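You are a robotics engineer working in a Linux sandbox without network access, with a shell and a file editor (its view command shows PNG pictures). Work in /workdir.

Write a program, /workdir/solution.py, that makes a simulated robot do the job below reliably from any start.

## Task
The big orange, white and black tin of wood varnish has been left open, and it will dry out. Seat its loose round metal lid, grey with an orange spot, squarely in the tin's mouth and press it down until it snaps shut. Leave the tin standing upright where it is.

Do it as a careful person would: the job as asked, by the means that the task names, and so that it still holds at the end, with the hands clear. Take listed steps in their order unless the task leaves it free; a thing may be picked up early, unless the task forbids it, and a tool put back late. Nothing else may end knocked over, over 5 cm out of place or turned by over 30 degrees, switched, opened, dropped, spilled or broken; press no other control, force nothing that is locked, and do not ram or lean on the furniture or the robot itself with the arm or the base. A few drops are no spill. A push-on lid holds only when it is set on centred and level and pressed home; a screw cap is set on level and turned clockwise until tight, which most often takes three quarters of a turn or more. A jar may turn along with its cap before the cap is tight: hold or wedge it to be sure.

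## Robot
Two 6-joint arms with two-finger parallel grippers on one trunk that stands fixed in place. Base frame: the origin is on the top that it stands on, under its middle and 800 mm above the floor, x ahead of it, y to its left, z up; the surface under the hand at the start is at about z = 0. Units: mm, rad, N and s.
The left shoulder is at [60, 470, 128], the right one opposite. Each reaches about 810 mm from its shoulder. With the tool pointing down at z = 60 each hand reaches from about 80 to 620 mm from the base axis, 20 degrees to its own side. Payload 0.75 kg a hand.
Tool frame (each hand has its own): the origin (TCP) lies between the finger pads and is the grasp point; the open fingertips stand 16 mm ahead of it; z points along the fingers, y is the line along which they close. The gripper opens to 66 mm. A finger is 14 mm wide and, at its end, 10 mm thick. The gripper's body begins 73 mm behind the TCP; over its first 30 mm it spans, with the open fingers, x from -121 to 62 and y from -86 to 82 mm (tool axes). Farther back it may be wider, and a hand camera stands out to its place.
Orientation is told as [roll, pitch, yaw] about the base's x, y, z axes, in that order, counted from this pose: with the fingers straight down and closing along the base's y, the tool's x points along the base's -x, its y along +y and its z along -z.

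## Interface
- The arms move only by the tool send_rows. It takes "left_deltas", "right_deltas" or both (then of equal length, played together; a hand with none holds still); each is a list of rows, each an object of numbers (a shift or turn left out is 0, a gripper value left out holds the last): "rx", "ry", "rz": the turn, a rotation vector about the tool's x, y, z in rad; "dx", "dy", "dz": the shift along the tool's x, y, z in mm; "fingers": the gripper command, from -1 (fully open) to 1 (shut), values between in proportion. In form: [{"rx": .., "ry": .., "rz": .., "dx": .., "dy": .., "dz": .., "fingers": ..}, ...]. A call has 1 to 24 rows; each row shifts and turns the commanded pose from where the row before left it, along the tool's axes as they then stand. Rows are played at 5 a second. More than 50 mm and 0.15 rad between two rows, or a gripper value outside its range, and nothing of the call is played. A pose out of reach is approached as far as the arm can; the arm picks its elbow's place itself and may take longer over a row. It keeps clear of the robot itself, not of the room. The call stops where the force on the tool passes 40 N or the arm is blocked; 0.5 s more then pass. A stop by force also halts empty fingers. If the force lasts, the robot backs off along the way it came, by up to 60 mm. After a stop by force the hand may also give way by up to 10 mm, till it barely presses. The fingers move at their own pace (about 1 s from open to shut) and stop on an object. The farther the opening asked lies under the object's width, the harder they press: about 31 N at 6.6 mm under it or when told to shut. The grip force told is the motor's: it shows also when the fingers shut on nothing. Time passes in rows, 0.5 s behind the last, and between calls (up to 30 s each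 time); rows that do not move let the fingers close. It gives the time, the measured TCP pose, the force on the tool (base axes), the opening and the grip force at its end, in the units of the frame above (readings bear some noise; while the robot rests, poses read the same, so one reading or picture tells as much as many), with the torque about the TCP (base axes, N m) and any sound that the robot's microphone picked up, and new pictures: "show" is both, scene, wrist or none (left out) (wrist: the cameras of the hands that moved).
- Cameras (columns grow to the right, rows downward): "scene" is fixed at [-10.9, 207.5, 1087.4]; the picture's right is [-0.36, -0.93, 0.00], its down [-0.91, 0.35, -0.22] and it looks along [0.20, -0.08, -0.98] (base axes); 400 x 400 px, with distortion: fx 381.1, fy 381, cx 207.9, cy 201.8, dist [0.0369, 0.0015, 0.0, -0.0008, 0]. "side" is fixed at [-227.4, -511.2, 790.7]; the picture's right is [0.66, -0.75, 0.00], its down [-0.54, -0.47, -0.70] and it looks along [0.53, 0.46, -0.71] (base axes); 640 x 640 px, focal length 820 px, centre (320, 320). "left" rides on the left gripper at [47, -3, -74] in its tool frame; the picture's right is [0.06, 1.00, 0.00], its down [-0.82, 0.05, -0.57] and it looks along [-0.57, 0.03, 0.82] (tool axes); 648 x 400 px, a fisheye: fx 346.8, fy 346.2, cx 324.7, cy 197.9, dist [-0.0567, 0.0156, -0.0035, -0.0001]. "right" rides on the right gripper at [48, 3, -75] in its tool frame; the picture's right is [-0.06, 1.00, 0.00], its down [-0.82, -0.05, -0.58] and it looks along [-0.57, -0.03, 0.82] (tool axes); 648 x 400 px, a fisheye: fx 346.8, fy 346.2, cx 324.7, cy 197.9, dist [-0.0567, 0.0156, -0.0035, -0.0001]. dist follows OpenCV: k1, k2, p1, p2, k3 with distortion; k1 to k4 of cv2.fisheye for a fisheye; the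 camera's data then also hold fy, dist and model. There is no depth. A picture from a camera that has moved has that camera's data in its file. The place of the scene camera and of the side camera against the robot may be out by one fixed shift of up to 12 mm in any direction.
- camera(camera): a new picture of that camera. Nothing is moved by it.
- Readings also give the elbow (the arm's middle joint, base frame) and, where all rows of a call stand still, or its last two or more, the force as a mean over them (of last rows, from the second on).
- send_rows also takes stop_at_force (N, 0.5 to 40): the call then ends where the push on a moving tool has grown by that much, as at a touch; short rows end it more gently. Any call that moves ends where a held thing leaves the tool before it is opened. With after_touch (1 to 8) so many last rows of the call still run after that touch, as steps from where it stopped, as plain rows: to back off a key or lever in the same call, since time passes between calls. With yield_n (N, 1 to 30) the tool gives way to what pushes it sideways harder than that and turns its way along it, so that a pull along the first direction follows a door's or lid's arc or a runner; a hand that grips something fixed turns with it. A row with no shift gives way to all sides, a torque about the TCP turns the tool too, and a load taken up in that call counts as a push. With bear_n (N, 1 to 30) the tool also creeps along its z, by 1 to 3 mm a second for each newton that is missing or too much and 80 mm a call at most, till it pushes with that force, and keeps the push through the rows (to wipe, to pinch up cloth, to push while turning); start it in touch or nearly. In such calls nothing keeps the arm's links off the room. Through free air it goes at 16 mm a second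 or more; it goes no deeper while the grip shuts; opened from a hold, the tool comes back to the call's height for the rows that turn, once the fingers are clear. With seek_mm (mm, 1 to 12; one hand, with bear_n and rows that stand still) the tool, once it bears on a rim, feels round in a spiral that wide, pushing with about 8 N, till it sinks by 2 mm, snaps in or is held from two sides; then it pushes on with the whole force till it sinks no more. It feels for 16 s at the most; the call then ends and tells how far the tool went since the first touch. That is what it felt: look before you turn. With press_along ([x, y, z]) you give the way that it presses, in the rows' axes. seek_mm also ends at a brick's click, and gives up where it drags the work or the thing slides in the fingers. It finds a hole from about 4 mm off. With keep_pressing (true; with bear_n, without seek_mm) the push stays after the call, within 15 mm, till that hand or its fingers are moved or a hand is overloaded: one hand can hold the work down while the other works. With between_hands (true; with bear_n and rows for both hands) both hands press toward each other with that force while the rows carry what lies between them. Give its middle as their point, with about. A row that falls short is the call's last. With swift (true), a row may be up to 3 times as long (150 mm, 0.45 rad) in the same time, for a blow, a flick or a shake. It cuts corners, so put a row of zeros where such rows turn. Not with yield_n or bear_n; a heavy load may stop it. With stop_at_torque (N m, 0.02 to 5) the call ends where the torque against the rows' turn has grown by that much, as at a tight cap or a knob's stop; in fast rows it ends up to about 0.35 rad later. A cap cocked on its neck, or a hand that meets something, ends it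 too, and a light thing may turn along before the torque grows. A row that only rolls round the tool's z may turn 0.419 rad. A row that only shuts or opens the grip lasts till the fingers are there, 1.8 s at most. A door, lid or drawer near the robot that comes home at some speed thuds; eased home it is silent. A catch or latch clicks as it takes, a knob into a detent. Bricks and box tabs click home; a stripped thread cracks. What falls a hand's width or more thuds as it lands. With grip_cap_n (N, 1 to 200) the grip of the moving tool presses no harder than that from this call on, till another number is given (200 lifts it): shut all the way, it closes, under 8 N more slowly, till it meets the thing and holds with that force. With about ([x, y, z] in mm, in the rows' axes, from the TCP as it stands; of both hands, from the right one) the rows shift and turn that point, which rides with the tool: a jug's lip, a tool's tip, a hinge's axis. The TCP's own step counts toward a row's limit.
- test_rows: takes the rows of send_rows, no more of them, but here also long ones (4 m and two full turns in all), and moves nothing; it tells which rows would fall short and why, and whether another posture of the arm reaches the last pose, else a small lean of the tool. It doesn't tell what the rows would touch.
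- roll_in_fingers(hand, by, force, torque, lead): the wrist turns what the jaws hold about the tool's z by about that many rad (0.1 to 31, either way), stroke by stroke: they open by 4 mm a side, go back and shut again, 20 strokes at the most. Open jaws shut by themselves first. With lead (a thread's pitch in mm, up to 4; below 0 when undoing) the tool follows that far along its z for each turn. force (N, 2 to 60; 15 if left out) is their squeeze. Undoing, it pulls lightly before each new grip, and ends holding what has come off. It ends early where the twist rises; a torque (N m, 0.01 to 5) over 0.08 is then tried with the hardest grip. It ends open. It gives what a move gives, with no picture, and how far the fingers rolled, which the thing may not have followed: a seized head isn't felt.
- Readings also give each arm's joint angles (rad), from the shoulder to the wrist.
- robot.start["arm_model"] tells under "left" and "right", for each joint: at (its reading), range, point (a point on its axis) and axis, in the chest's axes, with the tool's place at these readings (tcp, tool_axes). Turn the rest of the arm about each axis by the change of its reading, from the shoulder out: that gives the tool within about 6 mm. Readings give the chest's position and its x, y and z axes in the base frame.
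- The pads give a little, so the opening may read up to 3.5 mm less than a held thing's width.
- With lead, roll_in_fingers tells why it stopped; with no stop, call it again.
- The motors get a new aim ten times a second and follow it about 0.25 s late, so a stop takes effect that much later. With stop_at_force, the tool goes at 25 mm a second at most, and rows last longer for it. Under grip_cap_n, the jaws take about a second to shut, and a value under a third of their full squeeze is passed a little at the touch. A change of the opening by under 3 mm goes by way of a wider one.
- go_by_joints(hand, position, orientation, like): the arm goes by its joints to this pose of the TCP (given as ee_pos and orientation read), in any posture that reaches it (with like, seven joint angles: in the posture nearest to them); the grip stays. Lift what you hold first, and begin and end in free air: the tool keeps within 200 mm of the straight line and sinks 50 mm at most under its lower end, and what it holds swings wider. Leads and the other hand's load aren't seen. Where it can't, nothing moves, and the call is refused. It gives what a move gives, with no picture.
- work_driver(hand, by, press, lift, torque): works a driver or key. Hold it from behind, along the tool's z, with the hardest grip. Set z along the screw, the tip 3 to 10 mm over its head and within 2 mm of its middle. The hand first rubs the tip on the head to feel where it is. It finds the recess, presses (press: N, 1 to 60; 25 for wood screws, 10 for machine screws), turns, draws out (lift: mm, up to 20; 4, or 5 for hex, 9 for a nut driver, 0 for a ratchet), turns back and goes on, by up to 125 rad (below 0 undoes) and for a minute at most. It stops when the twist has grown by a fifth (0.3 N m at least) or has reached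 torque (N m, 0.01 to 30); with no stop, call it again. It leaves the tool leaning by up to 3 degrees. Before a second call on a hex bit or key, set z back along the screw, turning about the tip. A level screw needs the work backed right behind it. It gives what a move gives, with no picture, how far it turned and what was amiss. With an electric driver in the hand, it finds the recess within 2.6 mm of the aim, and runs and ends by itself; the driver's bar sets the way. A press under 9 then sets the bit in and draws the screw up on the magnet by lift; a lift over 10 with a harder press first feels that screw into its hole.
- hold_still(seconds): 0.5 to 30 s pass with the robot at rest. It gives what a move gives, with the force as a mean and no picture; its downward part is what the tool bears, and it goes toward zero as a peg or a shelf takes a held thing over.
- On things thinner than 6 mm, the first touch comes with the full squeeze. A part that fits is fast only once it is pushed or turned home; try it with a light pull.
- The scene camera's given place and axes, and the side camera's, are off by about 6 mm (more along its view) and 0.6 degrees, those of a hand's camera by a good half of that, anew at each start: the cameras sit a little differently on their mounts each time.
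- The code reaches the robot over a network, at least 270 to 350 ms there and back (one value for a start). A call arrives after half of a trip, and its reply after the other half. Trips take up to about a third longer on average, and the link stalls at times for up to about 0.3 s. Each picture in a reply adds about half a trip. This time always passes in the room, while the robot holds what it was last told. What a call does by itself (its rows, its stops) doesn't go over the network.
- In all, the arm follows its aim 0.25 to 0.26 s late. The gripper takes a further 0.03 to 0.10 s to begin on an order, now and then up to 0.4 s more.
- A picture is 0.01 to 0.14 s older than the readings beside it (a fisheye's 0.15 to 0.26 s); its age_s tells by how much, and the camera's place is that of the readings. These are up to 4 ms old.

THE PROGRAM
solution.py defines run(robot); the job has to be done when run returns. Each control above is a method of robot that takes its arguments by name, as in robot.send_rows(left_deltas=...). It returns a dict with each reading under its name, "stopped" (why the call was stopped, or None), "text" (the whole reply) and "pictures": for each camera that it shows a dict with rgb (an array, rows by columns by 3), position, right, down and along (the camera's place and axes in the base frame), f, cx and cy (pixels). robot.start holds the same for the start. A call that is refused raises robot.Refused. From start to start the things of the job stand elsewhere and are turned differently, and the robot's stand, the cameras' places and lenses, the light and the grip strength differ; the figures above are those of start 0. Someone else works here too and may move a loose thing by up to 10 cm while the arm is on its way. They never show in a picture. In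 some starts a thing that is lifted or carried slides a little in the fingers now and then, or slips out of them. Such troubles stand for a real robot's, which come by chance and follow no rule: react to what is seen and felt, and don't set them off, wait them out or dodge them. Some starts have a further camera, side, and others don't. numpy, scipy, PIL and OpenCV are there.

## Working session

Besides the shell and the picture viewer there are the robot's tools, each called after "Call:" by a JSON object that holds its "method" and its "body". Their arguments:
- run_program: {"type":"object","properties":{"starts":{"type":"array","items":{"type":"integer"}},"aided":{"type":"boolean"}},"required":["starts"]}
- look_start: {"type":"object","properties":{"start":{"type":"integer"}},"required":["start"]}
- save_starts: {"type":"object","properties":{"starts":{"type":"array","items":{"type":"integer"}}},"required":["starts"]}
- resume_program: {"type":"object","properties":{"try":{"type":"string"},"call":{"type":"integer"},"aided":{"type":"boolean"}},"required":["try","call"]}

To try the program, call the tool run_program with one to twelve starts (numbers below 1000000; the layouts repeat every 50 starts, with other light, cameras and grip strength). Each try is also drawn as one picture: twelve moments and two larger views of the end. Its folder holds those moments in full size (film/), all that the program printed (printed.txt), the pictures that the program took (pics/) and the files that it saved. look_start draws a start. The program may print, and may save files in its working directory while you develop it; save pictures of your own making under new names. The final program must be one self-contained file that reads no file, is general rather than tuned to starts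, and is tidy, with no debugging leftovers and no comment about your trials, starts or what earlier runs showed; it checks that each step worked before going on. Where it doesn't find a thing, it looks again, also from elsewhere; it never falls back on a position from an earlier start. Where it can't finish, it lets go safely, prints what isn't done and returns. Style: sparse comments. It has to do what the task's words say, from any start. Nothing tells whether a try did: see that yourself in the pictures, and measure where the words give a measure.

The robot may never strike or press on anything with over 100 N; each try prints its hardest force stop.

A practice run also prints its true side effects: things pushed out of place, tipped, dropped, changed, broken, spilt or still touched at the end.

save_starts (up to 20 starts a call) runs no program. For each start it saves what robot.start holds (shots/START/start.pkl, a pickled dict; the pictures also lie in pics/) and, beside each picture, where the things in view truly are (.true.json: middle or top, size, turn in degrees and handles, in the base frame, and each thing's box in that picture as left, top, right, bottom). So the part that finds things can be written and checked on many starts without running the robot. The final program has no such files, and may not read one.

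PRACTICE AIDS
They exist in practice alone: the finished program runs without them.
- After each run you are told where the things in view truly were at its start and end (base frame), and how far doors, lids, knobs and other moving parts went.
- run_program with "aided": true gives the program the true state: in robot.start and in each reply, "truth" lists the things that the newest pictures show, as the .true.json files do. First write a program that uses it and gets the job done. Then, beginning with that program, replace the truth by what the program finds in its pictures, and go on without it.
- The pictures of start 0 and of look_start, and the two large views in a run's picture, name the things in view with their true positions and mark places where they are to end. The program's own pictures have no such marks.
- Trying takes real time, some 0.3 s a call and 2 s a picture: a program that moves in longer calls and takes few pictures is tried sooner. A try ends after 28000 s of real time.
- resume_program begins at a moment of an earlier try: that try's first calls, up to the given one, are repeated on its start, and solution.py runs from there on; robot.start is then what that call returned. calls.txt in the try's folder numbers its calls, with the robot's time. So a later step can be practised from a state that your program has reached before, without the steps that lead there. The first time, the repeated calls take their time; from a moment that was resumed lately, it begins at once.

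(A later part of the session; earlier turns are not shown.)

View /workdir/dev/v.png

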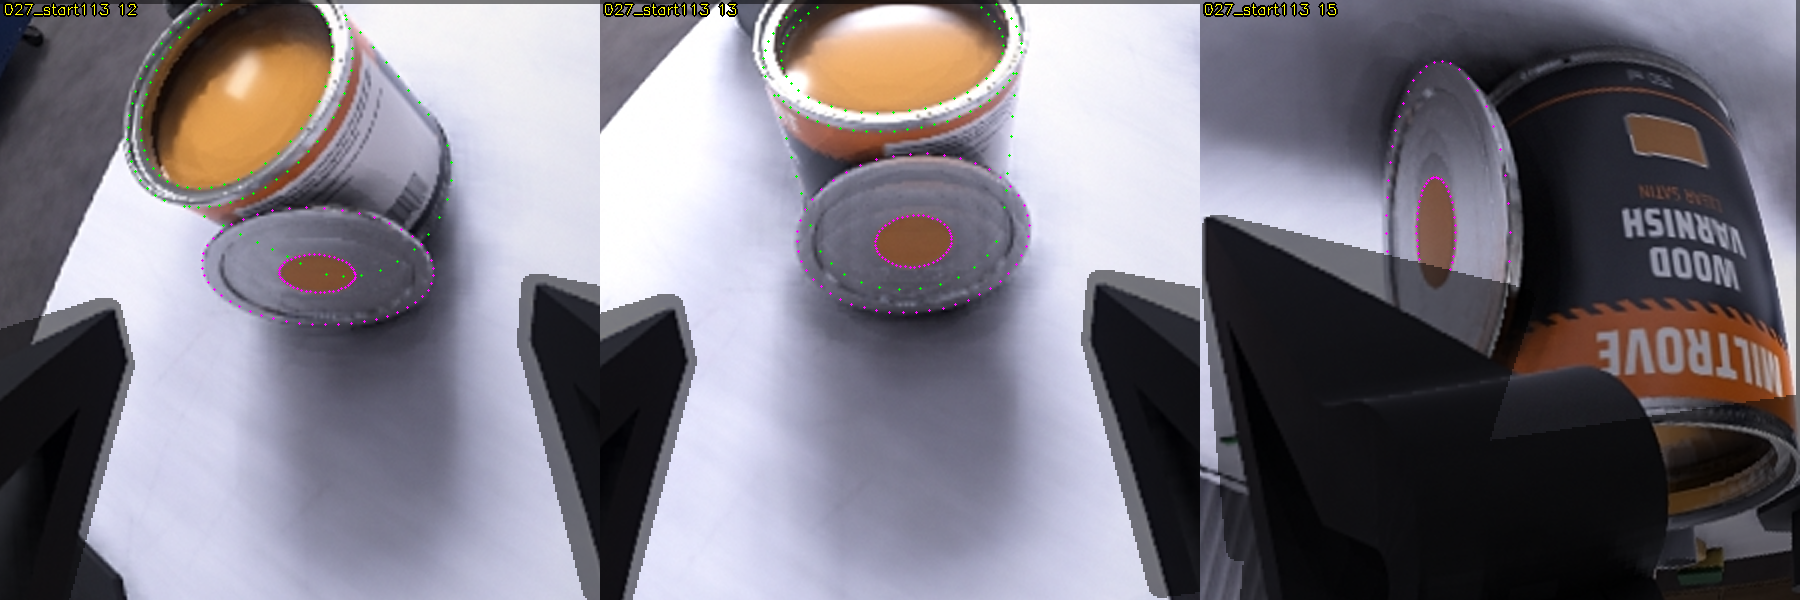

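```bash
cd /workdir; wc -l src/*.py; cat dev/b.sh; cat src/a_geo.py src/b_arm.py
```

```text
   74 src/a_geo.py
  183 src/b_arm.py
  154 src/c_see.py
  127 src/d_find.py
  118 src/e_hand.py
  505 src/f_job.py
 1161 total
#!/bin/bash
# b.sh [extra dev files]: builds solution.py from src/ plus dev extras
cd /workdir/dev; cat ../src/[a-z]_*.py "$@" > /workdir/solution.py; python3 -m py_compile /workdir/solution.py
import copy
import itertools
from collections import namedtuple

import cv2
import numpy as np
from scipy.optimize import least_squares
from scipy.spatial.transform import Rotation

UP = np.array([0.0, 0.0, 1.0])
TIN_R, TIN_H = 53.0, 117.0
LID_R, LID_T = 52.0, 4.0
SPOT_R, EDGE_R, FACE_Z = 16.3, 49.9, 3.0
MOUTH_R, RIM_R, BODY_R, FOOT_R = 45.7, 53.2, 51.9, 52.0
BAND_Z = -3.8
TIP_X, TIP_Z, TIP_T = 3.5, 17.0, 8.3
TIP = np.array([TIP_X, 0, TIP_Z])
MAX_OPEN = 66.0
POST_R, POST_SLANT = 55.0, 0.33  # the camera post between the arms leans back
SAFE_Z = 160.0


class Setback(Exception):
    """A step did not go as planned; the job goes on from a fresh look."""


def unit(v):
    v = np.asarray(v, float)
    return v / np.linalg.norm(v)


def flat(v):
    return np.array([v[0], v[1], 0.0])


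def heading(angle):
    return np.array([np.cos(angle), np.sin(angle), 0.0])


def bearing(v):
    return np.arctan2(v[1], v[0])


def apart(a, b):
    return float(np.hypot(a[0] - b[0], a[1] - b[1]))


def turn(vector):
    return Rotation.from_rotvec(vector).as_matrix()


def turn_of(R):
    return Rotation.from_matrix(R).as_rotvec()


def frame(z, x):
    z = unit(z)
    x = unit(np.asarray(x, float) - z * np.dot(x, z))
    return np.column_stack([x, np.cross(z, x), z])


def facing(normal):
    """The smallest turn that takes the vertical to a normal."""
    x, y, z = normal
    k = 1 / (1 + z)
    return np.array([[1 - k * x * x, -k * x * y, x], [-k * x * y, 1 - k * y * y, y], [-x, -y, z]])


def tipped(direction, degrees):
    """Straight down, swung toward a level direction."""
    a = np.radians(degrees)
    return direction * np.sin(a) - UP * np.cos(a)


def block(xs, ys, zs):
    axes = [np.linspace(a, b, int((b - a) / 25) + 2) for a, b in (xs, ys, zs)]
    return np.stack(np.meshgrid(*axes), -1).reshape(-1, 3)


HAND_BODY = np.vstack([
    block((-38, 38), (-86, 86), (-100, -73)),
    block((35, 62), (-14, 14), (-90, -62)),
    block((-121, -40), (-25, 25), (-140, -85)),
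    block((-35, 35), (-35, 35), (-260, -100)),
])


def hand_points(width):
    fingers = [(x, side * y, TIP_Z - d)
               for d in (0, 8, 16, 28, 42, 57, 75) for side in (-1, 1)
               for x in (-2 - 0.17 * d, TIP_X, 9 + 0.33 * d)
               for y in (width / 2, width / 2 + TIP_T + 0.47 * min(d, 57))]
    return np.vstack([fingers, HAND_BODY])


class Arm:
    """One arm: its kinematics, and moves that allow for the lag of its joints."""

    PLAY = np.array([3.5, 17.5, 9.0, 4.0, 5.0, 4.5]) / 1000
    LOW = np.array([-2.9, -1.55, -1.2, -2.98, 0.15, -2.98])
    HIGH = np.array([2.9, 1.35, 1.25, 2.98, 2.16, 2.98])
    FLANGE = np.array([[0.0, 0, 1], [0, 1, 0], [-1, 0, 0]])

    def __init__(self, robot, side):
        self.robot, self.side, self.reply = robot, side, robot.start
        model = robot.start["arm_model"][side]
        joints = np.array(model["point"])
        self.shoulder = joints[1] + robot.start["chest position"]
        self.upper = np.linalg.norm(joints[3] - joints[1])
        self.fore = np.linalg.norm(joints[5] - joints[3])
        self.hand = np.linalg.norm(model["tcp"] - joints[5])
        self.offset = np.zeros(6)  # the true joint angles less those read
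        self.bias = np.zeros(6)
        self.width = MAX_OPEN
        self.heard = ""
        self.anchor()

    def anchor(self):
        self.sent = self.told(self.reply)
        self.aim = self.joints()
        self.slack = np.zeros(6)

    def read(self, name):
        return self.reply[f"{self.side}_{name}"]

    def told(self, reply):
        R = Rotation.from_euler("xyz", reply[f"{self.side}_orientation"]).as_matrix()
        return np.array(reply[f"{self.side}_ee_pos"], float), R @ np.diag([-1.0, 1, -1])

    def joints(self, reply=None):
        return self.ik(*self.told(reply or self.reply)) + self.offset

    def pose(self, reply=None):
        return self.fk(self.joints(reply))

    def goal(self):
        return self.fk(self.aim)

    def links(self, q):
        swing = turn([0, 0, q[0]])
        elbow = self.shoulder + swing @ turn([0, q[1], 0])[:, 2] * self.upper
        fore = swing @ turn([0, q[1] + q[2], 0])
        R = fore @ Rotation.from_euler("XYX", q[3:]).as_matrix() @ self.FLANGE
        return elbow, elbow + fore[:, 0] * self.fore, R

    def fk(self, q):
        _, wrist, R = self.links(q)
        return wrist + R[:, 2] * self.hand, R

    def ik(self, p, R):
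        a, b = self.upper, self.fore
        w = p - R[:, 2] * self.hand - self.shoulder
        d = np.clip(np.linalg.norm(w), 20, a + b - 0.01)
        q0 = bearing(w)
        q1 = np.arctan2(np.hypot(w[0], w[1]), w[2]) - np.arccos((a * a + d * d - b * b) / (2 * a * d))
        q2 = np.arcsin((a * a + b * b - d * d) / (2 * a * b))
        G = (turn([0, 0, q0]) @ turn([0, q1 + q2, 0])).T @ R @ self.FLANGE.T
        bend = np.arccos(np.clip(G[0, 0], -1, 1))
        return np.array([q0, q1, q2, np.arctan2(G[1, 0], -G[2, 0]), bend, np.arctan2(G[0, 1], G[0, 2])])

    def margin(self, q):
        both = np.array([q, q - self.offset])
        return min((both - self.LOW).min(), (self.HIGH - both).min())

    def nearest(self, p, R):
        """The joints for a pose; where they run out, the tool tilts instead."""
        for _ in range(6):
            q = np.clip(self.ik(p, R), self.LOW + self.offset.clip(0), self.HIGH + self.offset.clip(None, 0))
            R = self.fk(q)[1]
        return q

    def rows_to(self, p, R):
        q = self.nearest(p, R)
        self.slack = np.clip(self.slack + (q - self.aim) / 0.0005, -1, 1)
        self.aim = q
        p, R = self.fk(q - self.offset + self.PLAY * self.slack + self.bias)
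        p0, R0 = self.sent
        spin = turn_of(R0.T @ R)
        n = int(max(np.linalg.norm(p - p0) / 49, np.linalg.norm(spin) / 0.148)) + 1
        self.sent = p, R
        rows = []
        for k in range(n):
            step = np.r_[(R0 @ turn(spin * k / n)).T @ (p - p0) / n, spin / n]
            rows.append(dict(zip(("dx", "dy", "dz", "rx", "ry", "rz"), map(float, step))))
        return rows

    def follow(self, poses, width=None, wait=0, touching=False, show=None, **options):
        """Plays poses, one a row. Moves in free air teach the bias of the joints."""
        rows = [row for p, R in poses for row in self.rows_to(p, R)]
        rows += [{"dx": 0.0} for _ in range(wait)]
        if width is not None:
            self.width = width
            rows[0]["fingers"] = float(1 - 2 * width / MAX_OPEN)
        while rows:
            part, rows = rows[:24], rows[24:]
            if show and not rows:
                options["show"] = show
            try:
                self.reply = self.robot.send_rows(**{f"{self.side}_deltas": part}, **options)
            except self.robot.Refused as refusal:
                self.anchor()
                raise Setback(f"a move was refused: {refusal}")
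            self.heard += str(self.reply.get("heard") or "")
            if self.reply["stopped"] or "out of reach" in self.reply["text"]:
                self.anchor()
                raise Setback(f"the arm was stopped: {self.reply['stopped'] or 'out of reach'}")
        if poses and not touching:
            self.bias = np.clip(self.bias + 0.7 * (self.aim - self.joints()), -0.03, 0.03)

    def line(self, p, R=None, step=30.0, start=None):
        p0, R0 = start or self.goal()
        spin = turn_of(R0.T @ (R0 if R is None else R))
        n = int(max(np.linalg.norm(p - p0) / step, np.linalg.norm(spin) / min(0.12, step / 100))) + 1
        return [(p0 + (p - p0) * k / n, R0 @ turn(spin * k / n)) for k in range(1, n + 1)]

    def move(self, p, R=None, step=30.0, **options):
        self.follow(self.line(np.asarray(p, float), R, step), **options)

    def shift(self, by, step=30.0, **options):
        self.move(self.goal()[0] + by, None, step, **options)

    def grip(self, width, **options):
        rows = int(abs(width - self.read("opening")) / 13) + 3
        self.follow([], width=width, wait=rows, **options)

    def lag(self):
        return self.goal()[0] - self.pose()[0]

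    def stride(self):
        """A step down that adds a few newtons to a touch, by how much the arm gives in this posture."""
        elbow, wrist, _ = self.links(self.aim)
        levers = [apart(self.goal()[0], joint) for joint in (self.shoulder, elbow, wrist)]
        return float(np.clip(np.square(levers) @ (2.8 / np.array([265e3, 227e3, 37e3])), 1.0, 2.1))

    def touch_down(self, reach):
        """Sinks in short steps until the tool rests on something. Returns the force read before that."""
        stride, lags, forces = self.stride(), [self.lag()[2]], [self.read("ft_force")[2]]
        for _ in range(int(reach / stride)):
            self.shift(-UP * stride, touching=True)
            lags.append(self.lag()[2])
            forces.append(self.read("ft_force")[2])
            if max(lags) - lags[-1] > 1.25 * stride or forces[-1] - np.median(forces[:-1]) > 7:
                return np.median(forces[:-1])
        raise Setback("the fingers found nothing under them")

    def bear_down(self, force):
        """Sinks on in short steps until the force reads that high."""
        for _ in range(16):
            if self.read("ft_force")[2] > force:
                return
            self.shift(-UP * 0.7 * self.stride(), touching=True)

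    def relax(self):
        """Makes the place that the tool has come to its goal."""
        self.aim = self.ik(self.pose()[0], self.goal()[1])
```

```bash
cd /workdir; cat src/f_job.py | sed -n 1,420p
```

```text
def tin_room(points, top):
    """How far the nearest of some points is from the tin."""
    points = points.reshape(-1, 3) - top
    return np.maximum(np.hypot(points[:, 0], points[:, 1]) - TIN_R, points[:, 2]).min()


def held_at(point, place, R):
    """The pose that has a point of the tool at a place."""
    return place - R @ point, R


class Lever:
    """Poses for raising a flat lid about its foot, the edge that rests against the tin."""

    WIDTH = 48.0
    OUTER, BETWEEN, INNER = WIDTH / 2 + TIP_T, 0.0, -WIDTH / 2
    SPAN = 2 * LID_R

    def __init__(self, tin, toward, side):
        self.toward, self.side = toward, side
        self.foot = flat(tin) - toward * (TIN_R + 0.5)

    def pose(self, rise, lean, reach=SPAN, part=OUTER, push=0.0):
        R = frame(tipped(self.toward, lean), self.side * np.cross(UP, self.toward))
        place = self.foot + self.toward * push + reach * tipped(-self.toward, 90 + rise)
        return held_at(TIP + [0, self.side * part, 0], place, R)

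    def arc(self, rises):
        """The outer corner of one finger pushes all the way, so that the lid stays clamped."""
        knots = [0, 2, 15, 30, 45, 60]
        columns = [-4, -4, -4, -4, 5, 25], [104, 104, 104, 104, 103, 102], [7, 9, 14, 18, 19, 19]
        poses = []
        for rise in rises:
            lean, reach, push = (np.interp(rise, knots, column) for column in columns)
            poses.append(self.pose(rise, lean, reach, push=push))
        return poses

    def outline(self):
        return [self.pose(0, -4, self.SPAN + 15), self.pose(45, 5, push=19), self.pose(82, 48, push=15),
                self.pose(48, 44, self.SPAN - 22, self.INNER, 15)]

    def corner(self, pose, part=OUTER):
        return pose[0] + pose[1] @ (TIP + [0, self.side * part, 0]) - self.foot


class Job:
    BITE = 22.0  # how far the fingers reach in over the lid's edge
    PINCH = 24.0

    def __init__(self, robot):
        self.robot = robot
        self.arm, self.idle = Hand(robot, "right"), Hand(robot, "left")
        self.dice = np.random.default_rng(0)
        self.setbacks = self.presses = self.nudges = 0
        self.tin = self.home = self.table = self.hint = self.taken_at = None
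        self.scene_shift, self.astray = np.zeros(3), np.zeros(3)
        self.touched = self.squared = self.pressed = self.shut = False
        self.spot_side = 1

    def cost(self, poses, width):
        cost = self.arm.strain(poses, width)
        if np.isfinite(cost) and self.table:
            points = self.arm.points(poses, width).reshape(-1, 3)
            cost += max(0, 20 - self.table.room(points[points[:, 2] < 20])) / 4
            cost += max(0, 10 - self.table.room(points[points[:, 2] < 60])) / 8
        return cost + 0.1 * np.linalg.norm(self.arm.ik(*poses[0]) - self.arm.aim)

    def best(self, plans, purpose):
        """The cheapest of some (cost, plan) pairs; after setbacks the choice varies."""
        plans = [(cost + 0.15 * self.setbacks * self.dice.random(), plan) for cost, plan in plans if np.isfinite(cost)]
        if not plans:
            raise Setback(f"no way to {purpose}")
        return min(plans, key=lambda pair: pair[0])[1]

    def scene(self):
        return View(self.robot.camera(camera="scene")["pictures"]["scene"], self.scene_shift)

    def look(self, target, sights, across=None):
        """Looks at a place along one of some (direction, distance) lines, the first being the best."""
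        plans = []
        for rank, (direction, distance) in enumerate(sights):
            for roll in np.radians(np.arange(0, 360, 20)):
                pose = self.arm.aimed(target, direction, distance, roll)
                askew = 0 if across is None else abs(heading(roll) @ across) / 50
                plans.append((self.cost([pose], MAX_OPEN) + askew + 0.7 * rank, pose))
        if not any(np.isfinite(cost) for cost, _ in plans):
            return None
        self.arm.travel(*self.best(plans, "look"), width=MAX_OPEN, wait=2, show="wrist")
        return self.arm.view()

    def look_down(self, place, other=None):
        """Looks from above at a place, or at two."""
        other = place if other is None else other
        sights = [(-UP, 300), (-UP, 250), (tipped(unit(flat(place - self.arm.shoulder)), 20), 280)]
        view = self.look(flat(place + other) / 2 + UP * 60, sights, flat(other - place))
        if not view:
            raise Setback("no way to look from above")
        return view

    def look_from(self, azimuth, aside=0, slants=(35, 25)):
        sights = [(tipped(-heading(azimuth), slant), distance) for slant in slants for distance in (280, 230)]
        return self.look(flat(self.tin) + heading(azimuth) * aside + UP * 70, sights)

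    def note_tin(self, centre):
        """A move that the robot can't have caused gives the tin a new home."""
        centre = flat(centre) + UP * TIN_H
        if self.home is not None and apart(centre, self.tin) > (45 if self.touched else 10):
            self.home = self.home + centre - self.tin
        self.tin, self.touched = centre, False

    def scan(self):
        """With the hand out of the way, finds the tin, a hint of the lid and the bare table."""
        self.arm.travel(*self.arm.rest())
        view, middle = self.scene(), np.array([250, -100, TIN_H])
        tin = find_tin(view, middle, 400, 1, 0.01, False)[0] or find_tin(view, middle, 400, 1, 0.01)[0]
        places = [np.array([x, y, TIN_H]) for x in (170, 380) for y in (-250, -70, 110)]
        while not tin and places:
            place = places.pop(0)
            tin = find_tin(self.look_down(place), place, 160, 36, 0.1)[0]
        if not tin:
            raise Setback("the tin is nowhere to be seen")
        self.note_tin(tin.centre)
        lid = find_lying(view, self.tin, 320, 1, 0.01)
        self.hint = lid.centre if lid else None
        self.table = Table(view, self.tin, lid)

    def prepare(self):
        """Clears the other hand away, and calibrates the working arm on the tin."""
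        arm = self.arm
        self.idle.travel(*self.idle.rest())
        self.scan()
        covered = bool(find_tin(self.look_down(self.tin), self.tin, 66, 36, 0.1)[1])
        replies = [arm.reply]
        for azimuth in np.radians([75, 15, -45, 135, 45, 105]) * np.sign(arm.shoulder[1]):
            if len(replies) < 4 and self.look_from(azimuth):
                replies.append(arm.reply)
        arm.find_mount(replies)
        tin = self.tin
        for lift, lean in ((36, 0.1), (12, 0.04), (12, 0.03)):
            tin, spread = arm.find_offsets(replies, tin, covered, lift, lean)
        if spread > 4 + self.setbacks:
            raise Setback("the looks at the tin don't agree")
        self.scene_shift = self.scene_shift + tin - self.tin
        self.hint = None if self.hint is None else self.hint + tin - self.tin
        self.table.view.eye = self.table.view.eye + tin - self.tin
        self.tin, self.home = tin, tin - self.astray

    def change_hands(self, reach):
        """Hands the work over if the tin is beyond a reach, and nearer to the other arm."""
        if apart(self.tin, self.arm.shoulder) < max(reach, apart(self.tin, self.idle.shoulder) + 10):
            return False
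        self.arm, self.idle = self.idle, self.arm
        self.astray, self.home = self.tin - self.home, None
        return True

    def survey(self):
        """A fresh look at the tin and the lid. Returns the lid."""
        lid = self.find_from_above()
        if not lid:
            self.scan()
            lid = self.find_from_above() or self.look_around()
        if not lid:
            raise Setback("the lid is nowhere to be seen")
        self.hint = lid.centre
        return lid

    def find_from_above(self):
        view = self.look_down(self.tin, self.hint)
        tin, lid = find_tin(view, self.tin, 110, 12, 0.04)
        if not tin:
            return None
        self.note_tin(tin.centre)
        lid = lid or find_lying(view, tin.centre, 300, 12, 0.02)
        return lid and lid._replace(centre=flat(lid.centre) + UP * (FACE_Z + TIN_H * is_on_tin(lid)))

    def find_from_side(self, azimuth):
        view = self.look_from(azimuth, 45, (35, 25, 15, 5))
        if not view:
            return None
        tin = find_tin(view, self.tin, 25, 12, 0.04, False)[0]
        top = tin.centre if tin else self.tin
        lid = find_leaning(view, top, LID_FACE) or find_lying(view, top, 300, 12, 0.02)
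        lid = lid or find_leaning(view, top, LID_BACK)
        return lid and lid._replace(centre=lid.centre + self.tin - top)

    def look_around(self):
        for azimuth in np.radians([-20, 50, -85, 115, -150]):
            lid = self.find_from_side(azimuth)
            if lid and is_leaning(lid):
                return self.find_from_side(bearing(lid.normal)) or lid
            if lid:
                self.hint = lid.centre
                return self.find_from_above()
        return None

    def look_close(self, lid, pose, width):
        """Finds the lid once more from the posture that will touch it."""
        self.arm.travel(*pose, width=width, wait=2, show="wrist")
        view = self.arm.view()
        found = refit_leaning(view, lid) if is_leaning(lid) else find_level(view, lid.edges, lid.centre, 20, 12, 0.02)
        if not found:
            raise Setback("the lid isn't where it was")
        return found

    def levers(self, azimuth):
        for side in (1, -1):
            lever = Lever(self.tin, -heading(azimuth), side)
            yield self.cost(lever.outline(), Lever.WIDTH), lever

    def round_tin(self, lid, azimuth):
        """The way for a flat lid's middle to a place next to the tin."""
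        start, away = bearing(lid.centre - self.tin), apart(lid.centre, self.tin)
        swing = (azimuth - start + np.pi) % (2 * np.pi) - np.pi
        steps = np.linspace(0, 1, int((abs(swing) * 130 + abs(away - 110)) / 8) + 2)
        bulge = min(1, abs(swing)) * max(0, 130 - away)
        return [flat(self.tin) + heading(start + swing * s) * (away + (110 - away) * s + bulge * np.sin(np.pi * s))
                for s in steps], swing

    def take_flat(self, lid):
        """Raises the lid where it lies if that is a good place for it, or else draws it to one."""
        start, away = bearing(lid.centre - self.tin), apart(lid.centre, self.tin)
        plans = []
        for azimuth in start + np.radians(np.arange(-170, 180, 10)):
            way, swing = self.round_tin(lid, azimuth)
            cost, lever = min(self.levers(azimuth), key=lambda pair: pair[0])
            ready = abs(swing) < 0.01 and away < 122
            if not ready:
                room = self.table.room(np.array(way[1:])) - LID_R
                cost += 1 + abs(swing) + np.clip(8 - room, 0, 30) / 6
            plans.append((cost, (ready, lever, way)))
        ready, lever, way = self.best(plans, "raise the lid")
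        if ready:
            self.raise_flat(lid, lever)
        else:
            self.drag(lid, [place + UP * LID_T for place in way])

    def drag(self, lid, way):
        """Presses the shut fingers on the lid and draws it along a way."""
        arm, plans = self.arm, []
        outs = [unit(flat(place - self.tin)) for place in way]
        for lean in (0, 12, 24):
            for roll in np.radians(np.arange(0, 360, 30)):
                turns = [frame(tipped(-out, lean), turn(UP * roll) @ out) for out in outs]
                poses = [held_at(TIP, place, R) for place, R in zip(way, turns)]
                poses = [(p + UP * (LID_T - low), R) for (p, R), low in zip(poses, arm.points(poses, 0)[..., 2].min(1))]
                if tin_room(arm.points(poses, 0), self.tin) > 12:
                    plans.append((self.cost(poses[::4] + poses[-1:], 0) + lean / 40, poses))
        poses = self.best(plans, "draw the lid along")
        fix = self.land(lid, *poses[0])[0]
        arm.follow([(p + fix - UP * 0.5, R) for p, R in poses], touching=True)
        arm.shift(UP * 30, step=10)
        self.hint = way[-1]

    def land(self, lid, p, R):
        """Sets the shut fingers on the lid. Returns how far that is from the plan, and the unloaded force reading."""
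        fix = self.look_close(lid, (p - R[:, 2] * 120, R), 0).centre - lid.centre
        self.arm.move(p + fix + UP * 9, step=12)
        self.touched = True
        unloaded = self.arm.touch_down(25)
        return self.arm.goal()[0] - p, unloaded

    def raise_flat(self, lid, lever):
        """Swings the lid up against the tin, lets it sink back onto the other finger and grips it."""
        arm = self.arm
        landing = apart(lid.centre, self.tin) - TIN_R + LID_R + 8
        p, R = lever.pose(0, -4, landing)
        fix = self.look_close(lid, (p + UP * 50, R), Lever.WIDTH).centre - lid.centre
        lever.foot = lever.foot + fix
        arm.move(p + fix + UP * 9, R, step=12)
        arm.touch_down(20)
        arm.relax()
        lever.foot[2] += lever.corner(arm.pose())[2]
        self.touched = True
        arm.move(*lever.arc([0])[0], step=4, touching=True)
        arm.follow(lever.arc(np.interp(np.arange(1, 13), [0, 4, 8, 12], [0, 2, 15, 30])), touching=True)
        corner = lever.corner(arm.pose())
        slid = corner @ lever.toward + np.sqrt(Lever.SPAN ** 2 - corner[2] ** 2) + 1.5
        arm.follow(lever.arc(np.linspace(32.5, 60, 12)), touching=True)
        lever.foot = lever.foot + lever.toward * slid
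        reach = min(np.linalg.norm(lever.corner(arm.pose())), Lever.SPAN) - 2.5
        arm.follow([lever.pose(60 + 22 * s, 25 + 21 * s, reach) for s in np.arange(1, 9) / 8])
        for _ in range(2):
            arm.move(*lever.pose(65, 48, Lever.SPAN + 1, Lever.BETWEEN), step=4, wait=1)
        arm.move(*lever.pose(48, 44, Lever.SPAN - self.BITE, Lever.INNER), step=5)
        arm.move(*lever.pose(48, 42, Lever.SPAN - self.BITE, Lever.BETWEEN), step=5, width=0, wait=4, touching=True)
        self.lift(UP * 40 - lever.toward * 30, lever.side if lid.edges is LID_FACE else -lever.side,
                  TIP + [0, 0, LID_R - self.BITE])

    def pinch(self, lid, top, side, flip, entry, pitch, splay):
        """Poses to look at a leaning lid, to start, to meet its edge and to grip it; and its middle in the hand."""
        level = unit(np.cross(UP, lid.normal))
        edge, back = (side * level * np.cos(a) + np.cross(lid.normal, level) * np.sin(a)
                      for a in np.radians([entry, pitch]))
        z = -back * np.cos(np.radians(splay)) - lid.normal * np.sin(np.radians(splay))
        R = frame(z, flip * np.cross(lid.normal, back))
        p = lid.centre + edge * LID_R + lid.normal * 4.5 - R @ TIP
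        grip = p + z * self.BITE
        ease = np.clip(3 - tin_room(grip + hand_points(self.PINCH) @ R.T, top), 0, 12) * 1.3
        reach = self.BITE * back - LID_R * edge
        poses = [(p - z * 30 + lid.normal * 75, R), (p - z * 20, R), (p, R), (grip + lid.normal * ease, R)]
        return poses, TIP + [reach @ R[:, 0], 0, -reach @ back], ease

    def take_leaning(self, lid):
        """Pinches a leaning lid by its side, where the tin curves away behind it."""
        arm, plans = self.arm, []
        for plan in itertools.product((1, -1), (1, -1), (20, 30, 40), (40, 50, 60, 70), (0, 10, 20)):
            poses, _, ease = self.pinch(lid, self.tin, *plan)
            entry, pitch, splay = plan[2:]
            room = tin_room(arm.points(poses[2:3], self.PINCH), self.tin)
            if room > 2 and pitch - entry <= 40 and arm.points(poses, self.PINCH)[..., 2].min() > 30:
                cost = max(0, 7 - room) / 3 + ease / 6 + splay / 20 + (pitch - entry) / 40
                plans.append((cost + self.cost(poses, self.PINCH), plan))
        plan = self.best(plans, "pinch the lid")
        found = self.look_close(lid, self.pinch(lid, self.tin, *plan)[0][0], self.PINCH)
        (_, start, edge, grip), middle, _ = self.pinch(found, self.tin + found.centre - lid.centre, *plan)
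        arm.move(start[0] - start[1][:, 2] * 10, start[1], step=15)
        arm.move(*start, step=5)
        self.touched = True
        arm.follow(arm.line(*edge, step=6) + arm.line(*grip, step=5, start=edge), touching=True)
        arm.grip(0)
        side = np.sign(grip[1][:, 1] @ lid.normal)
        self.lift(UP * 25 + flat(lid.normal) * 30, side if lid.edges is LID_FACE else -side, middle)

    def lift(self, by, spot_side, middle):
        self.taken_at = self.arm.goal()
        self.arm.shift(by, step=8, wait=1)
        if not self.arm.holds():
            raise Setback("the fingers didn't get the lid")
        self.spot_side = spot_side
        self.arm.load = middle + ring(LID_R, 0, ANY).at[:, [0, 2, 1]]

    def lay_pose(self, top, out, pitch):
        """Holds the lid just over the rim, as near the middle as the lower finger allows."""
        z = tipped(-out, 90 - pitch)
        R = frame(z, self.spot_side * np.cross(UP, z))
        middle = self.arm.load.mean(0)
        jut, edge = unit(flat(R @ (TIP - middle))), (self.arm.load - middle) @ R.T
        fingers = np.vstack([hand_points(width) for width in (4, 20, 36)]) @ R.T
        for offset in range(10, 46):
            over_rim = np.linalg.norm(edge + jut * offset, axis=1) > MOUTH_R - 3
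            p = top + jut * offset + UP * (LID_T / 2 + 2.5 - edge[over_rim, 2].min()) - R @ middle
            if tin_room(p + fingers, top) > 10:
                break
        return p, R

    def lay(self):
        """Lays the held lid on the tin, spot up and jutting out toward the hand."""
        arm, plans = self.arm, []
        for azimuth in np.radians(np.arange(0, 360, 15)):
            for pitch in (13, 17, 21):
                p, R = self.lay_pose(self.tin, heading(azimuth), pitch)
                poses = [(p + heading(azimuth) * 60 + UP * 110 + R[:, 0] * 17, R), (p, R)]
                plans.append((self.cost(poses, 54) + pitch / 8, (poses[0], heading(azimuth), pitch)))
        hover, out, pitch = self.best(plans, "lay the lid on")
        arm.travel(*hover, wait=2, show="wrist")
        p, R = arm.pose()
        tin = find_tin(arm.view().without(p + arm.load @ R.T, 6), self.tin, 120, 12, 0.04, False)[0]
        if not tin:
            self.scan()
        if not tin or not arm.holds():
            raise Setback("the tin isn't where it was" if arm.holds() else "the lid has slipped out")
        self.note_tin(tin.centre)
        p, R = self.lay_pose(tin.centre, out, pitch)
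        arm.move(p + UP * 30, R, step=15)
        self.touched, self.squared, self.hint = True, False, None
        for _ in range(3):
            arm.move(p + UP * 12, step=6)
            arm.move(p, step=4, wait=1, touching=True)
            height = arm.pose()[0][2]
            arm.grip(20)
            if arm.pose()[0][2] < height + 2.5:
                return self.let_go(out)
            arm.grip(0)  # the lower finger met the rim
            arm.shift(UP * 12, step=6, touching=True)
            p = p + out * 7
        raise Setback("the rim is in the fingers' way")

    def let_go(self, out):
        self.arm.load = self.arm.load[:0]
        for width in (36, 52):
            self.arm.grip(width)
        self.arm.shift(out * 40, step=8)

    def push(self, lid, plans, width, purpose):
        """Pushes at the height of the rim, along the best of some (penalty, start, end) plans."""
        arm = self.arm
        (p, R), (end, _) = self.best([(penalty + self.cost([(a[0] + UP * 45, a[1]), a, b], width), (a, b))
                                      for penalty, a, b in plans], purpose)
        fix = self.look_close(lid, held_at(TIP, lid.centre + UP * 110, R), width).centre - lid.centre
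        arm.move(p + fix + UP * 45, R, step=20)
        arm.move(p + fix, step=10)
        self.touched, self.hint = True, None
        arm.move(end + fix, step=3, wait=1, touching=True)
        arm.shift(unit(p - end) * 14, step=4)

    def centre(self, lid):
        """The open fingers push the lid until both meet the tin, which squares it with the rim."""
        meet, clear = np.sqrt(TIN_R ** 2 - (MAX_OPEN / 2) ** 2), apart(lid.centre, self.tin) + 14
        plans = []
        for swerve in (0, -0.3, 0.3, -0.6, 0.6):
            out = heading(bearing(lid.centre - self.tin) + swerve)
            for flip, lead in ((1, -2.0), (-1, 12.0)):
                p, R = held_at([lead, 0, TIP_Z], self.tin + out * meet - UP * 11, frame(-UP, flip * out))
                plans.append((4 * abs(swerve) + 0.7 * (flip < 0), (p + out * clear, R), (p - out * 6, R)))
        self.push(lid, plans, MAX_OPEN, "centre the lid")
        self.squared = True

    def press(self, lid):
        """Presses the lid home. With no snap heard, wipes over it: the next look shows if it is still loose."""
        arm = self.arm
        poses = [held_at(TIP, lid.centre, frame(-UP, heading(roll))) for roll in np.arange(12) * np.pi / 6]
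        arm.heard = ""
        unloaded = self.land(lid, *self.best([(self.cost([pose], 0), pose) for pose in poses], "press on the lid"))[1]
        arm.bear_down(unloaded + min(18 + 4 * self.presses, 28))
        arm.follow([], wait=3)
        self.presses += 1
        if "snap" not in arm.heard:
            start = arm.pose()[0]
            while apart(arm.pose()[0], start) < 10:
                if apart(arm.goal()[0], start) > 30:
```

```bash
cd /workdir; sed -n 420,510p src/f_job.py; cat src/e_hand.py; cat src/d_find.py
```

```text
                if apart(arm.goal()[0], start) > 30:
                    raise Setback("the fingers are stuck on the lid")
                arm.shift(heading(0) * 6, step=2, touching=True)
        self.pressed = True
        arm.shift(UP * 35, step=6)

    def put_back(self, lid):
        """The shut fingers slide the tin back to where it stood."""
        way, plans = self.home - self.tin, []
        for swerve, roll, lean in itertools.product((0, -0.35, 0.35, -0.7, 0.7), np.arange(4) * np.pi / 2, (0, 12)):
            ahead = heading(bearing(way) + swerve)
            R = frame(tipped(-ahead, lean), turn(UP * roll) @ ahead)
            p, R = held_at(TIP, self.tin - ahead * (TIN_R + 6 + lean / 4) - UP * 14, R)
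            plans.append((5 * abs(swerve) + lean / 12, (p - ahead * 17, R), (p + ahead * (way @ ahead), R)))
        self.nudges += 1
        self.push(lid, plans, 0, "slide the tin back")

    def step(self):
        """Does the next thing that the job needs. Returns True when nothing is left to do."""
        if self.home is None:
            self.prepare()
        if self.carries():
            self.lay()
            return False
        lid = self.survey()
        offset = apart(lid.centre, self.tin)
        self.shut = self.pressed = self.pressed and is_on_tin(lid) and offset < 5
        if self.change_hands(480 if is_on_tin(lid) else 600):
            return False
        if not is_on_tin(lid):
            self.take_leaning(lid) if is_leaning(lid) else self.take_flat(lid)
        elif not self.shut and offset > (2.5 if self.squared else 1.5):
            self.centre(lid)
        elif not self.shut:
            self.press(lid)
        elif apart(self.tin, self.home) > 8 and self.nudges < 3:
            self.put_back(lid)
        else:
            return True
        return False

    def carries(self):
        if not self.arm.holds():
            self.arm.load = self.arm.load[:0]
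        return len(self.arm.load) > 0

    def back_off(self):
        if self.arm.lacking(self.arm.goal()) > 5:
            self.arm.shift(-self.arm.goal()[1][:, 2] * 35 + UP * 8, step=8, touching=True)

    def withdraw(self):
        """Puts the lid back if it is still in the fingers, and takes the hand away."""
        if self.carries():
            p, R = self.taken_at
            self.arm.travel(p, R)
            self.arm.grip(20)
            self.let_go(-R[:, 2])
        self.arm.travel(*self.arm.rest())

    def attempt(self, action):
        try:
            return action()
        except Setback as setback:
            print(f"Setback: {setback}")
            self.setbacks += 1
            if action != self.back_off:
                self.attempt(self.back_off)
            return False

    def do(self):
        done = False
        for _ in range(30):
            done = self.attempt(self.step)
            if done or self.setbacks > 7:
                break
        self.attempt(self.withdraw)
        if done:
            print("The lid is shut, and the tin stands where it stood.")
        elif self.shut:
            print("The lid is shut. Not done: the tin may stand a little off its place.")
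        else:
            print("Not done: the lid is not shut on the tin.")


def run(robot):
    Job(robot).do()
class Hand(Arm):
    """An arm with its camera, which picks its own poses and ways around the tin."""

    CAMERA = np.array([48.0, 3.0, -75.0])
    SIGHT = frame([-np.sin(0.28), 0, np.cos(0.28)], [1, 0, 0])

    def __init__(self, robot, side):
        super().__init__(robot, side)
        self.mount = np.zeros(3)
        self.load = np.zeros((0, 3))

    def points(self, poses, width):
        shape = np.vstack([hand_points(width), self.load])
        return np.array([p + shape @ R.T for p, R in poses])

    def strain(self, poses, width, least=0.03):
        """How near some poses come to the joints' ends and to the robot itself; infinite if too near."""
        joints = np.array([self.ik(p, R) for p, R in poses])
        margin = min(map(self.margin, joints))
        if margin < least or np.abs(np.diff(joints, axis=0)).max(initial=0) > 2:
            return np.inf
        x, y, z = self.points(poses, width).reshape(-1, 3).T
        post = np.hypot(x + POST_SLANT * np.maximum(z - 100, 0), y) - np.interp(z, (65, 110), (POST_R, 22))
        gap = min(post.min(), np.hypot(x - self.shoulder[0], y - self.shoulder[1]).min() - 80)
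        return np.inf if gap < 15 else 5 * max(0, 0.4 - margin) + max(0, 50 - gap) / 25

    def lacking(self, pose):
        return max(0, SAFE_Z - self.points([pose], MAX_OPEN)[..., 2].min())

    def raised(self, p, R):
        return p + UP * self.lacking((p, R)), R

    def sweep(self, p, R):
        """The way to a pose by the joints, over the top of the things on the table."""
        goal, way = self.nearest(p, R), []
        for s in np.linspace(0, 1, int(np.linalg.norm(goal - self.aim) / 0.11) + 2)[1:]:
            q = self.aim + (goal - self.aim) * s
            for _ in range(3):
                q[:3] += (self.ik(*self.raised(*self.fk(q))) - q)[:3] * 0.7
            way.append(self.fk(q))
        return way

    def travel(self, p, R, width=None, **options):
        if self.lacking(self.goal()) > 5:
            self.move(*self.raised(*self.goal()), step=20)
        above = self.raised(p, R)
        if not np.isfinite(self.strain(self.sweep(*above), self.width, -0.1)):
            self.follow(self.sweep(*self.rest()))
        self.follow(self.sweep(*above) + self.line(p, R, 12, above), width, **options)

    def rest(self):
        return self.shoulder + [250, -20 * np.sign(self.shoulder[1]), 180], frame(-UP, [-1, 0, 0])

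    def aimed(self, target, direction, distance, roll):
        R = frame(direction, heading(roll)) @ self.SIGHT.T
        return target - direction * distance - R @ self.CAMERA, R

    def holds(self):
        return self.width == 0 and 1.2 < self.read("opening") < 9

    def view(self, reply=None):
        reply = reply or self.reply
        (p0, R0), (p, R) = self.told(reply), self.pose(reply)
        view = View(reply["pictures"][self.side], p - R @ R0.T @ p0 + R @ self.mount, R @ R0.T)
        half = reply[f"{self.side}_opening"] / 2
        finger = [(x, half + y, TIP_Z - d)
                  for d in (0, 45) for x in (-2 - 0.17 * d, 9 + 0.33 * d) for y in (0, 2 + 0.55 * d)]
        for part in (np.array(finger), block((-20, 18), (half, half + 70), (-60, -42))):
            for side in (-1, 1):
                view = view.without(p + part * [1, side, 1] @ R.T, 4)
        return view

    def find_mount(self, replies):
        """Where the camera truly sits, from where it sees the fingertips."""
        shifts = []
        for reply in replies:
            p, R = self.told(reply)
            view = View(reply["pictures"][self.side], -R.T @ p, R.T)
            edges = finger_edges(reply[f"{self.side}_opening"])
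            rough = view.search(edges, grid(np.zeros(3), 11, 1, np.arange(-10.5, 11, 1.5)), reach=0.8)
            tips = view.fit(edges, rough, 1e-4, reaches=(1.2, 0.8, 0.6, 0.6))
            if tips.score > 0.75:
                shifts.append(-tips.centre)
        if shifts:
            self.mount = np.median(shifts, 0)

    def find_offsets(self, replies, near, covered, lift, lean):
        """Fits the joints' offsets to several looks at the tin. Returns the tin's place, and their spread in mm."""
        marks = []
        for reply in replies:
            view, (p, R) = self.view(reply), self.pose(reply)
            for k, found in enumerate(find_tin(view, near, 30 + lift, lift, lean, covered)):
                if found and found.score > 0.5:
                    ray = unit(found.centre - view.eye)
                    marks.append((k, self.joints(reply) - self.offset, (found.centre - p) @ R, found.normal @ R, ray))
        if len(marks) < 2:
            raise Setback("the hand's camera doesn't find the tin")

        def misses(x):
            out = []
            for k, q, centre, normal, ray in marks:
                p, R = self.fk(q + x[:6])
                miss = p + R @ centre - np.r_[x[6 + 2 * k:8 + 2 * k], TIN_H + k * FACE_Z]
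                out += [(miss - ray * (miss @ ray) / 2) / 2, (R @ normal)[:2] / (0.06 if ray[2] < -0.92 else 0.02)]
            return np.concatenate(out)

        def errors(x):
            out, likely = misses(x), [0.02, 0.02, 0.02, 0.06, 0.04, 0.06]
            return np.r_[out / (1 + out ** 2 / 2) ** 0.25, x[:6] / likely, (x[6:8] - x[8:]) / 100]

        x = least_squares(errors, np.r_[self.offset, near[:2], near[:2]], x_scale="jac").x
        self.aim = self.aim + x[:6] - self.offset
        self.offset = x[:6]
        spread = np.sort(2 * np.linalg.norm(misses(x).reshape(-1, 5)[:, :3], axis=1))
        return np.r_[x[6:8], TIN_H], spread[-1 - len(marks) // 4]



def grid(middle, half, step, heights=(0,)):
    side = np.arange(-(half // step), half // step + 1) * step
    points = np.stack(np.meshgrid(side, side, heights), -1).reshape(-1, 3)
    return middle + points[np.hypot(points[:, 0], points[:, 1]) <= half]


def outline(found, radius):
    return found.centre + ring(radius, 0, ANY).at @ facing(found.normal).T


def tin_hull(top):
    return np.vstack([top + ring(RIM_R, height, ANY).at for height in (0, -TIN_H / 2, -TIN_H)])


def levels(lift):
    return np.arange(-(lift // 12), lift // 12 + 1) * 12


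def locate(view, edges, near, reach, lift):
    """The best place for a level thing within reach of a point, and within lift of its height."""
    places = grid(near, reach, 5, levels(lift))
    uv = view.project(places)
    inside = (np.abs(uv - view.middle) < view.middle + 20).all(1)
    places = places[inside & (np.hypot(places[:, 0], places[:, 1]) > POST_R + 20)]
    if not len(places):
        return Found(near, UP, 0.0, edges)
    rough = view.search(edges, places, reach=4)
    return view.search(edges, grid(rough.centre, 6, 2, np.array([-1, -0.5, 0, 0.5, 1]) * min(lift, 8)), reach=2)


def has_spot(view, lid):
    spot, face = (sample(view.warm, view.project(outline(lid, radius))) for radius in (9, 30))
    return view.rate(SPOT, lid) > 0.55 and np.percentile(spot, 30) > np.percentile(face, 75) + 0.5


def is_lid(view, lid):
    if lid.edges is LID_FACE:
        return lid.score > 0.5 and has_spot(view, lid)
    return lid.score > 0.7 and view.shows(outline(lid, 25)).mean() > 0.6 and not has_spot(view, lid)


def find_level(view, edges, near, reach, lift, lean):
    """A level lid with a given side up."""
    lid = view.fit(edges, locate(view, edges, near, reach, lift), lean, lift / 4)
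    if not is_lid(view, lid):
        return None
    if edges is LID_FACE and is_on_tin(lid):  # there its edge is easily taken for the tin's
        return view.fit(SPOT, lid._replace(normal=UP), lean, lift / 4)._replace(edges=edges)
    return lid


def find_tin(view, near, reach, lift, lean, covered=True):
    """The middle of the tin's mouth, and the lid if it lies on the tin."""
    lid = find_level(view, LID_FACE, near + UP * FACE_Z, reach + TIN_R, lift, lean) if covered else None
    if lid:
        view = view.without(outline(lid, EDGE_R + 0.5), 1)
        under = lid.centre - UP * FACE_Z
        tins = [locate(view, tin_edges(view.eye - under, True), under, TIN_R + 8, 0)._replace(normal=lid.normal)]
        lift, lean = 3.0, lean / 2
    else:  # the varnish below the mouth has much the same outline, so each height gets its chance
        edges = TIN_TOP if unit(view.eye - near)[2] > 0.6 else tin_edges(view.eye - near)
        tins = [view.fit(edges, locate(view, edges, near + UP * level, reach, min(lift, 6)), lean, min(lift / 2, 6))
                for level in levels(lift)]
    tins = [view.fit(tin_edges(view.eye - tin.centre, bool(lid)), tin, lean, lift / 4) for tin in tins]
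    tin = max(tins, key=lambda found: found.score)
    return (tin if tin.score > (0.4 if lid else 0.5) else None), lid


def find_leaning(view, top, edges):
    around, tilt = (a.ravel() for a in np.meshgrid(np.radians(np.arange(0, 360, 3)), np.radians(np.arange(48, 91, 3))))
    out = np.stack([np.cos(around), np.sin(around), 0 * around], 1)
    normals = out * np.sin(tilt)[:, None] + UP * np.cos(tilt)[:, None]
    slopes = UP * np.sin(tilt)[:, None] - out * np.cos(tilt)[:, None]
    centres = top - UP * TIN_H + out * (TIN_R + 2 * LID_R * np.cos(tilt))[:, None] + slopes * LID_R + normals * FACE_Z
    sight = view.eye - centres
    shown = (sight * normals).sum(1) > 0.3 * np.linalg.norm(sight, axis=1)
    shown &= (sight * out).sum(1) > 0
    if not shown.any():
        return None
    return refit_leaning(view, view.search(edges, centres[shown], normals[shown]))


def refit_leaning(view, lid):
    near = view.search(lid.edges, grid(lid.centre, 8, 2, (-4, -2, 0, 2, 4)), lid.normal[None], 2)
    lid = view.fit(lid.edges, near, 0.05, 2.0)
    return lid if is_lid(view, lid) else None


def find_lying(view, top, reach, lift, lean):
    """The lid flat on the table, either way up."""
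    beside, near = view.without(tin_hull(top), 1), flat(top) + UP * FACE_Z
    return (find_level(beside, LID_FACE, near, reach, lift, lean)
            or find_level(beside, LID_BACK, near, reach, lift, lean))


def is_leaning(lid):
    return lid.normal[2] < 0.8


def is_on_tin(lid):
    return lid.centre[2] > 0.8 * TIN_H


class Table:
    """Tells bare table from the things on it, by the scene picture."""

    def __init__(self, view, top, lid):
        for known in [tin_hull(top), flat(top) + ring(95, 0, ANY).at] + ([outline(lid, LID_R)] if lid else []):
            view = view.without(known, 3)
        tint = view.warm * 30 / np.exp(view.light / 4)
        around = view.project(grid(flat(top), 220, 10))
        around = around[sample(view.open, around) > 0.5]
        light = sample(view.light, around)
        usual = np.percentile(light, 60)
        odd = (tint > np.median(sample(tint, around)[light >= usual]) + 0.13) | (view.light < usual - 3.6)
        odd = cv2.morphologyEx((odd * view.open).astype(np.uint8), cv2.MORPH_OPEN, np.ones((2, 2), np.uint8))
        self.view, self.gap = view, cv2.distanceTransform(1 - odd, cv2.DIST_L2, 3)

    def room(self, points):
        """How far the nearest of some points is from anything else on the table, or from its near edge."""
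        if not len(points):
            return np.inf
        below = points * [1, 1, 0]
        scale = np.linalg.norm(below - self.view.eye, axis=1) / self.view.focal[0]
        return min((sample(self.gap, self.view.project(below)) * scale).min(), below[:, 0].min() + 50)
```

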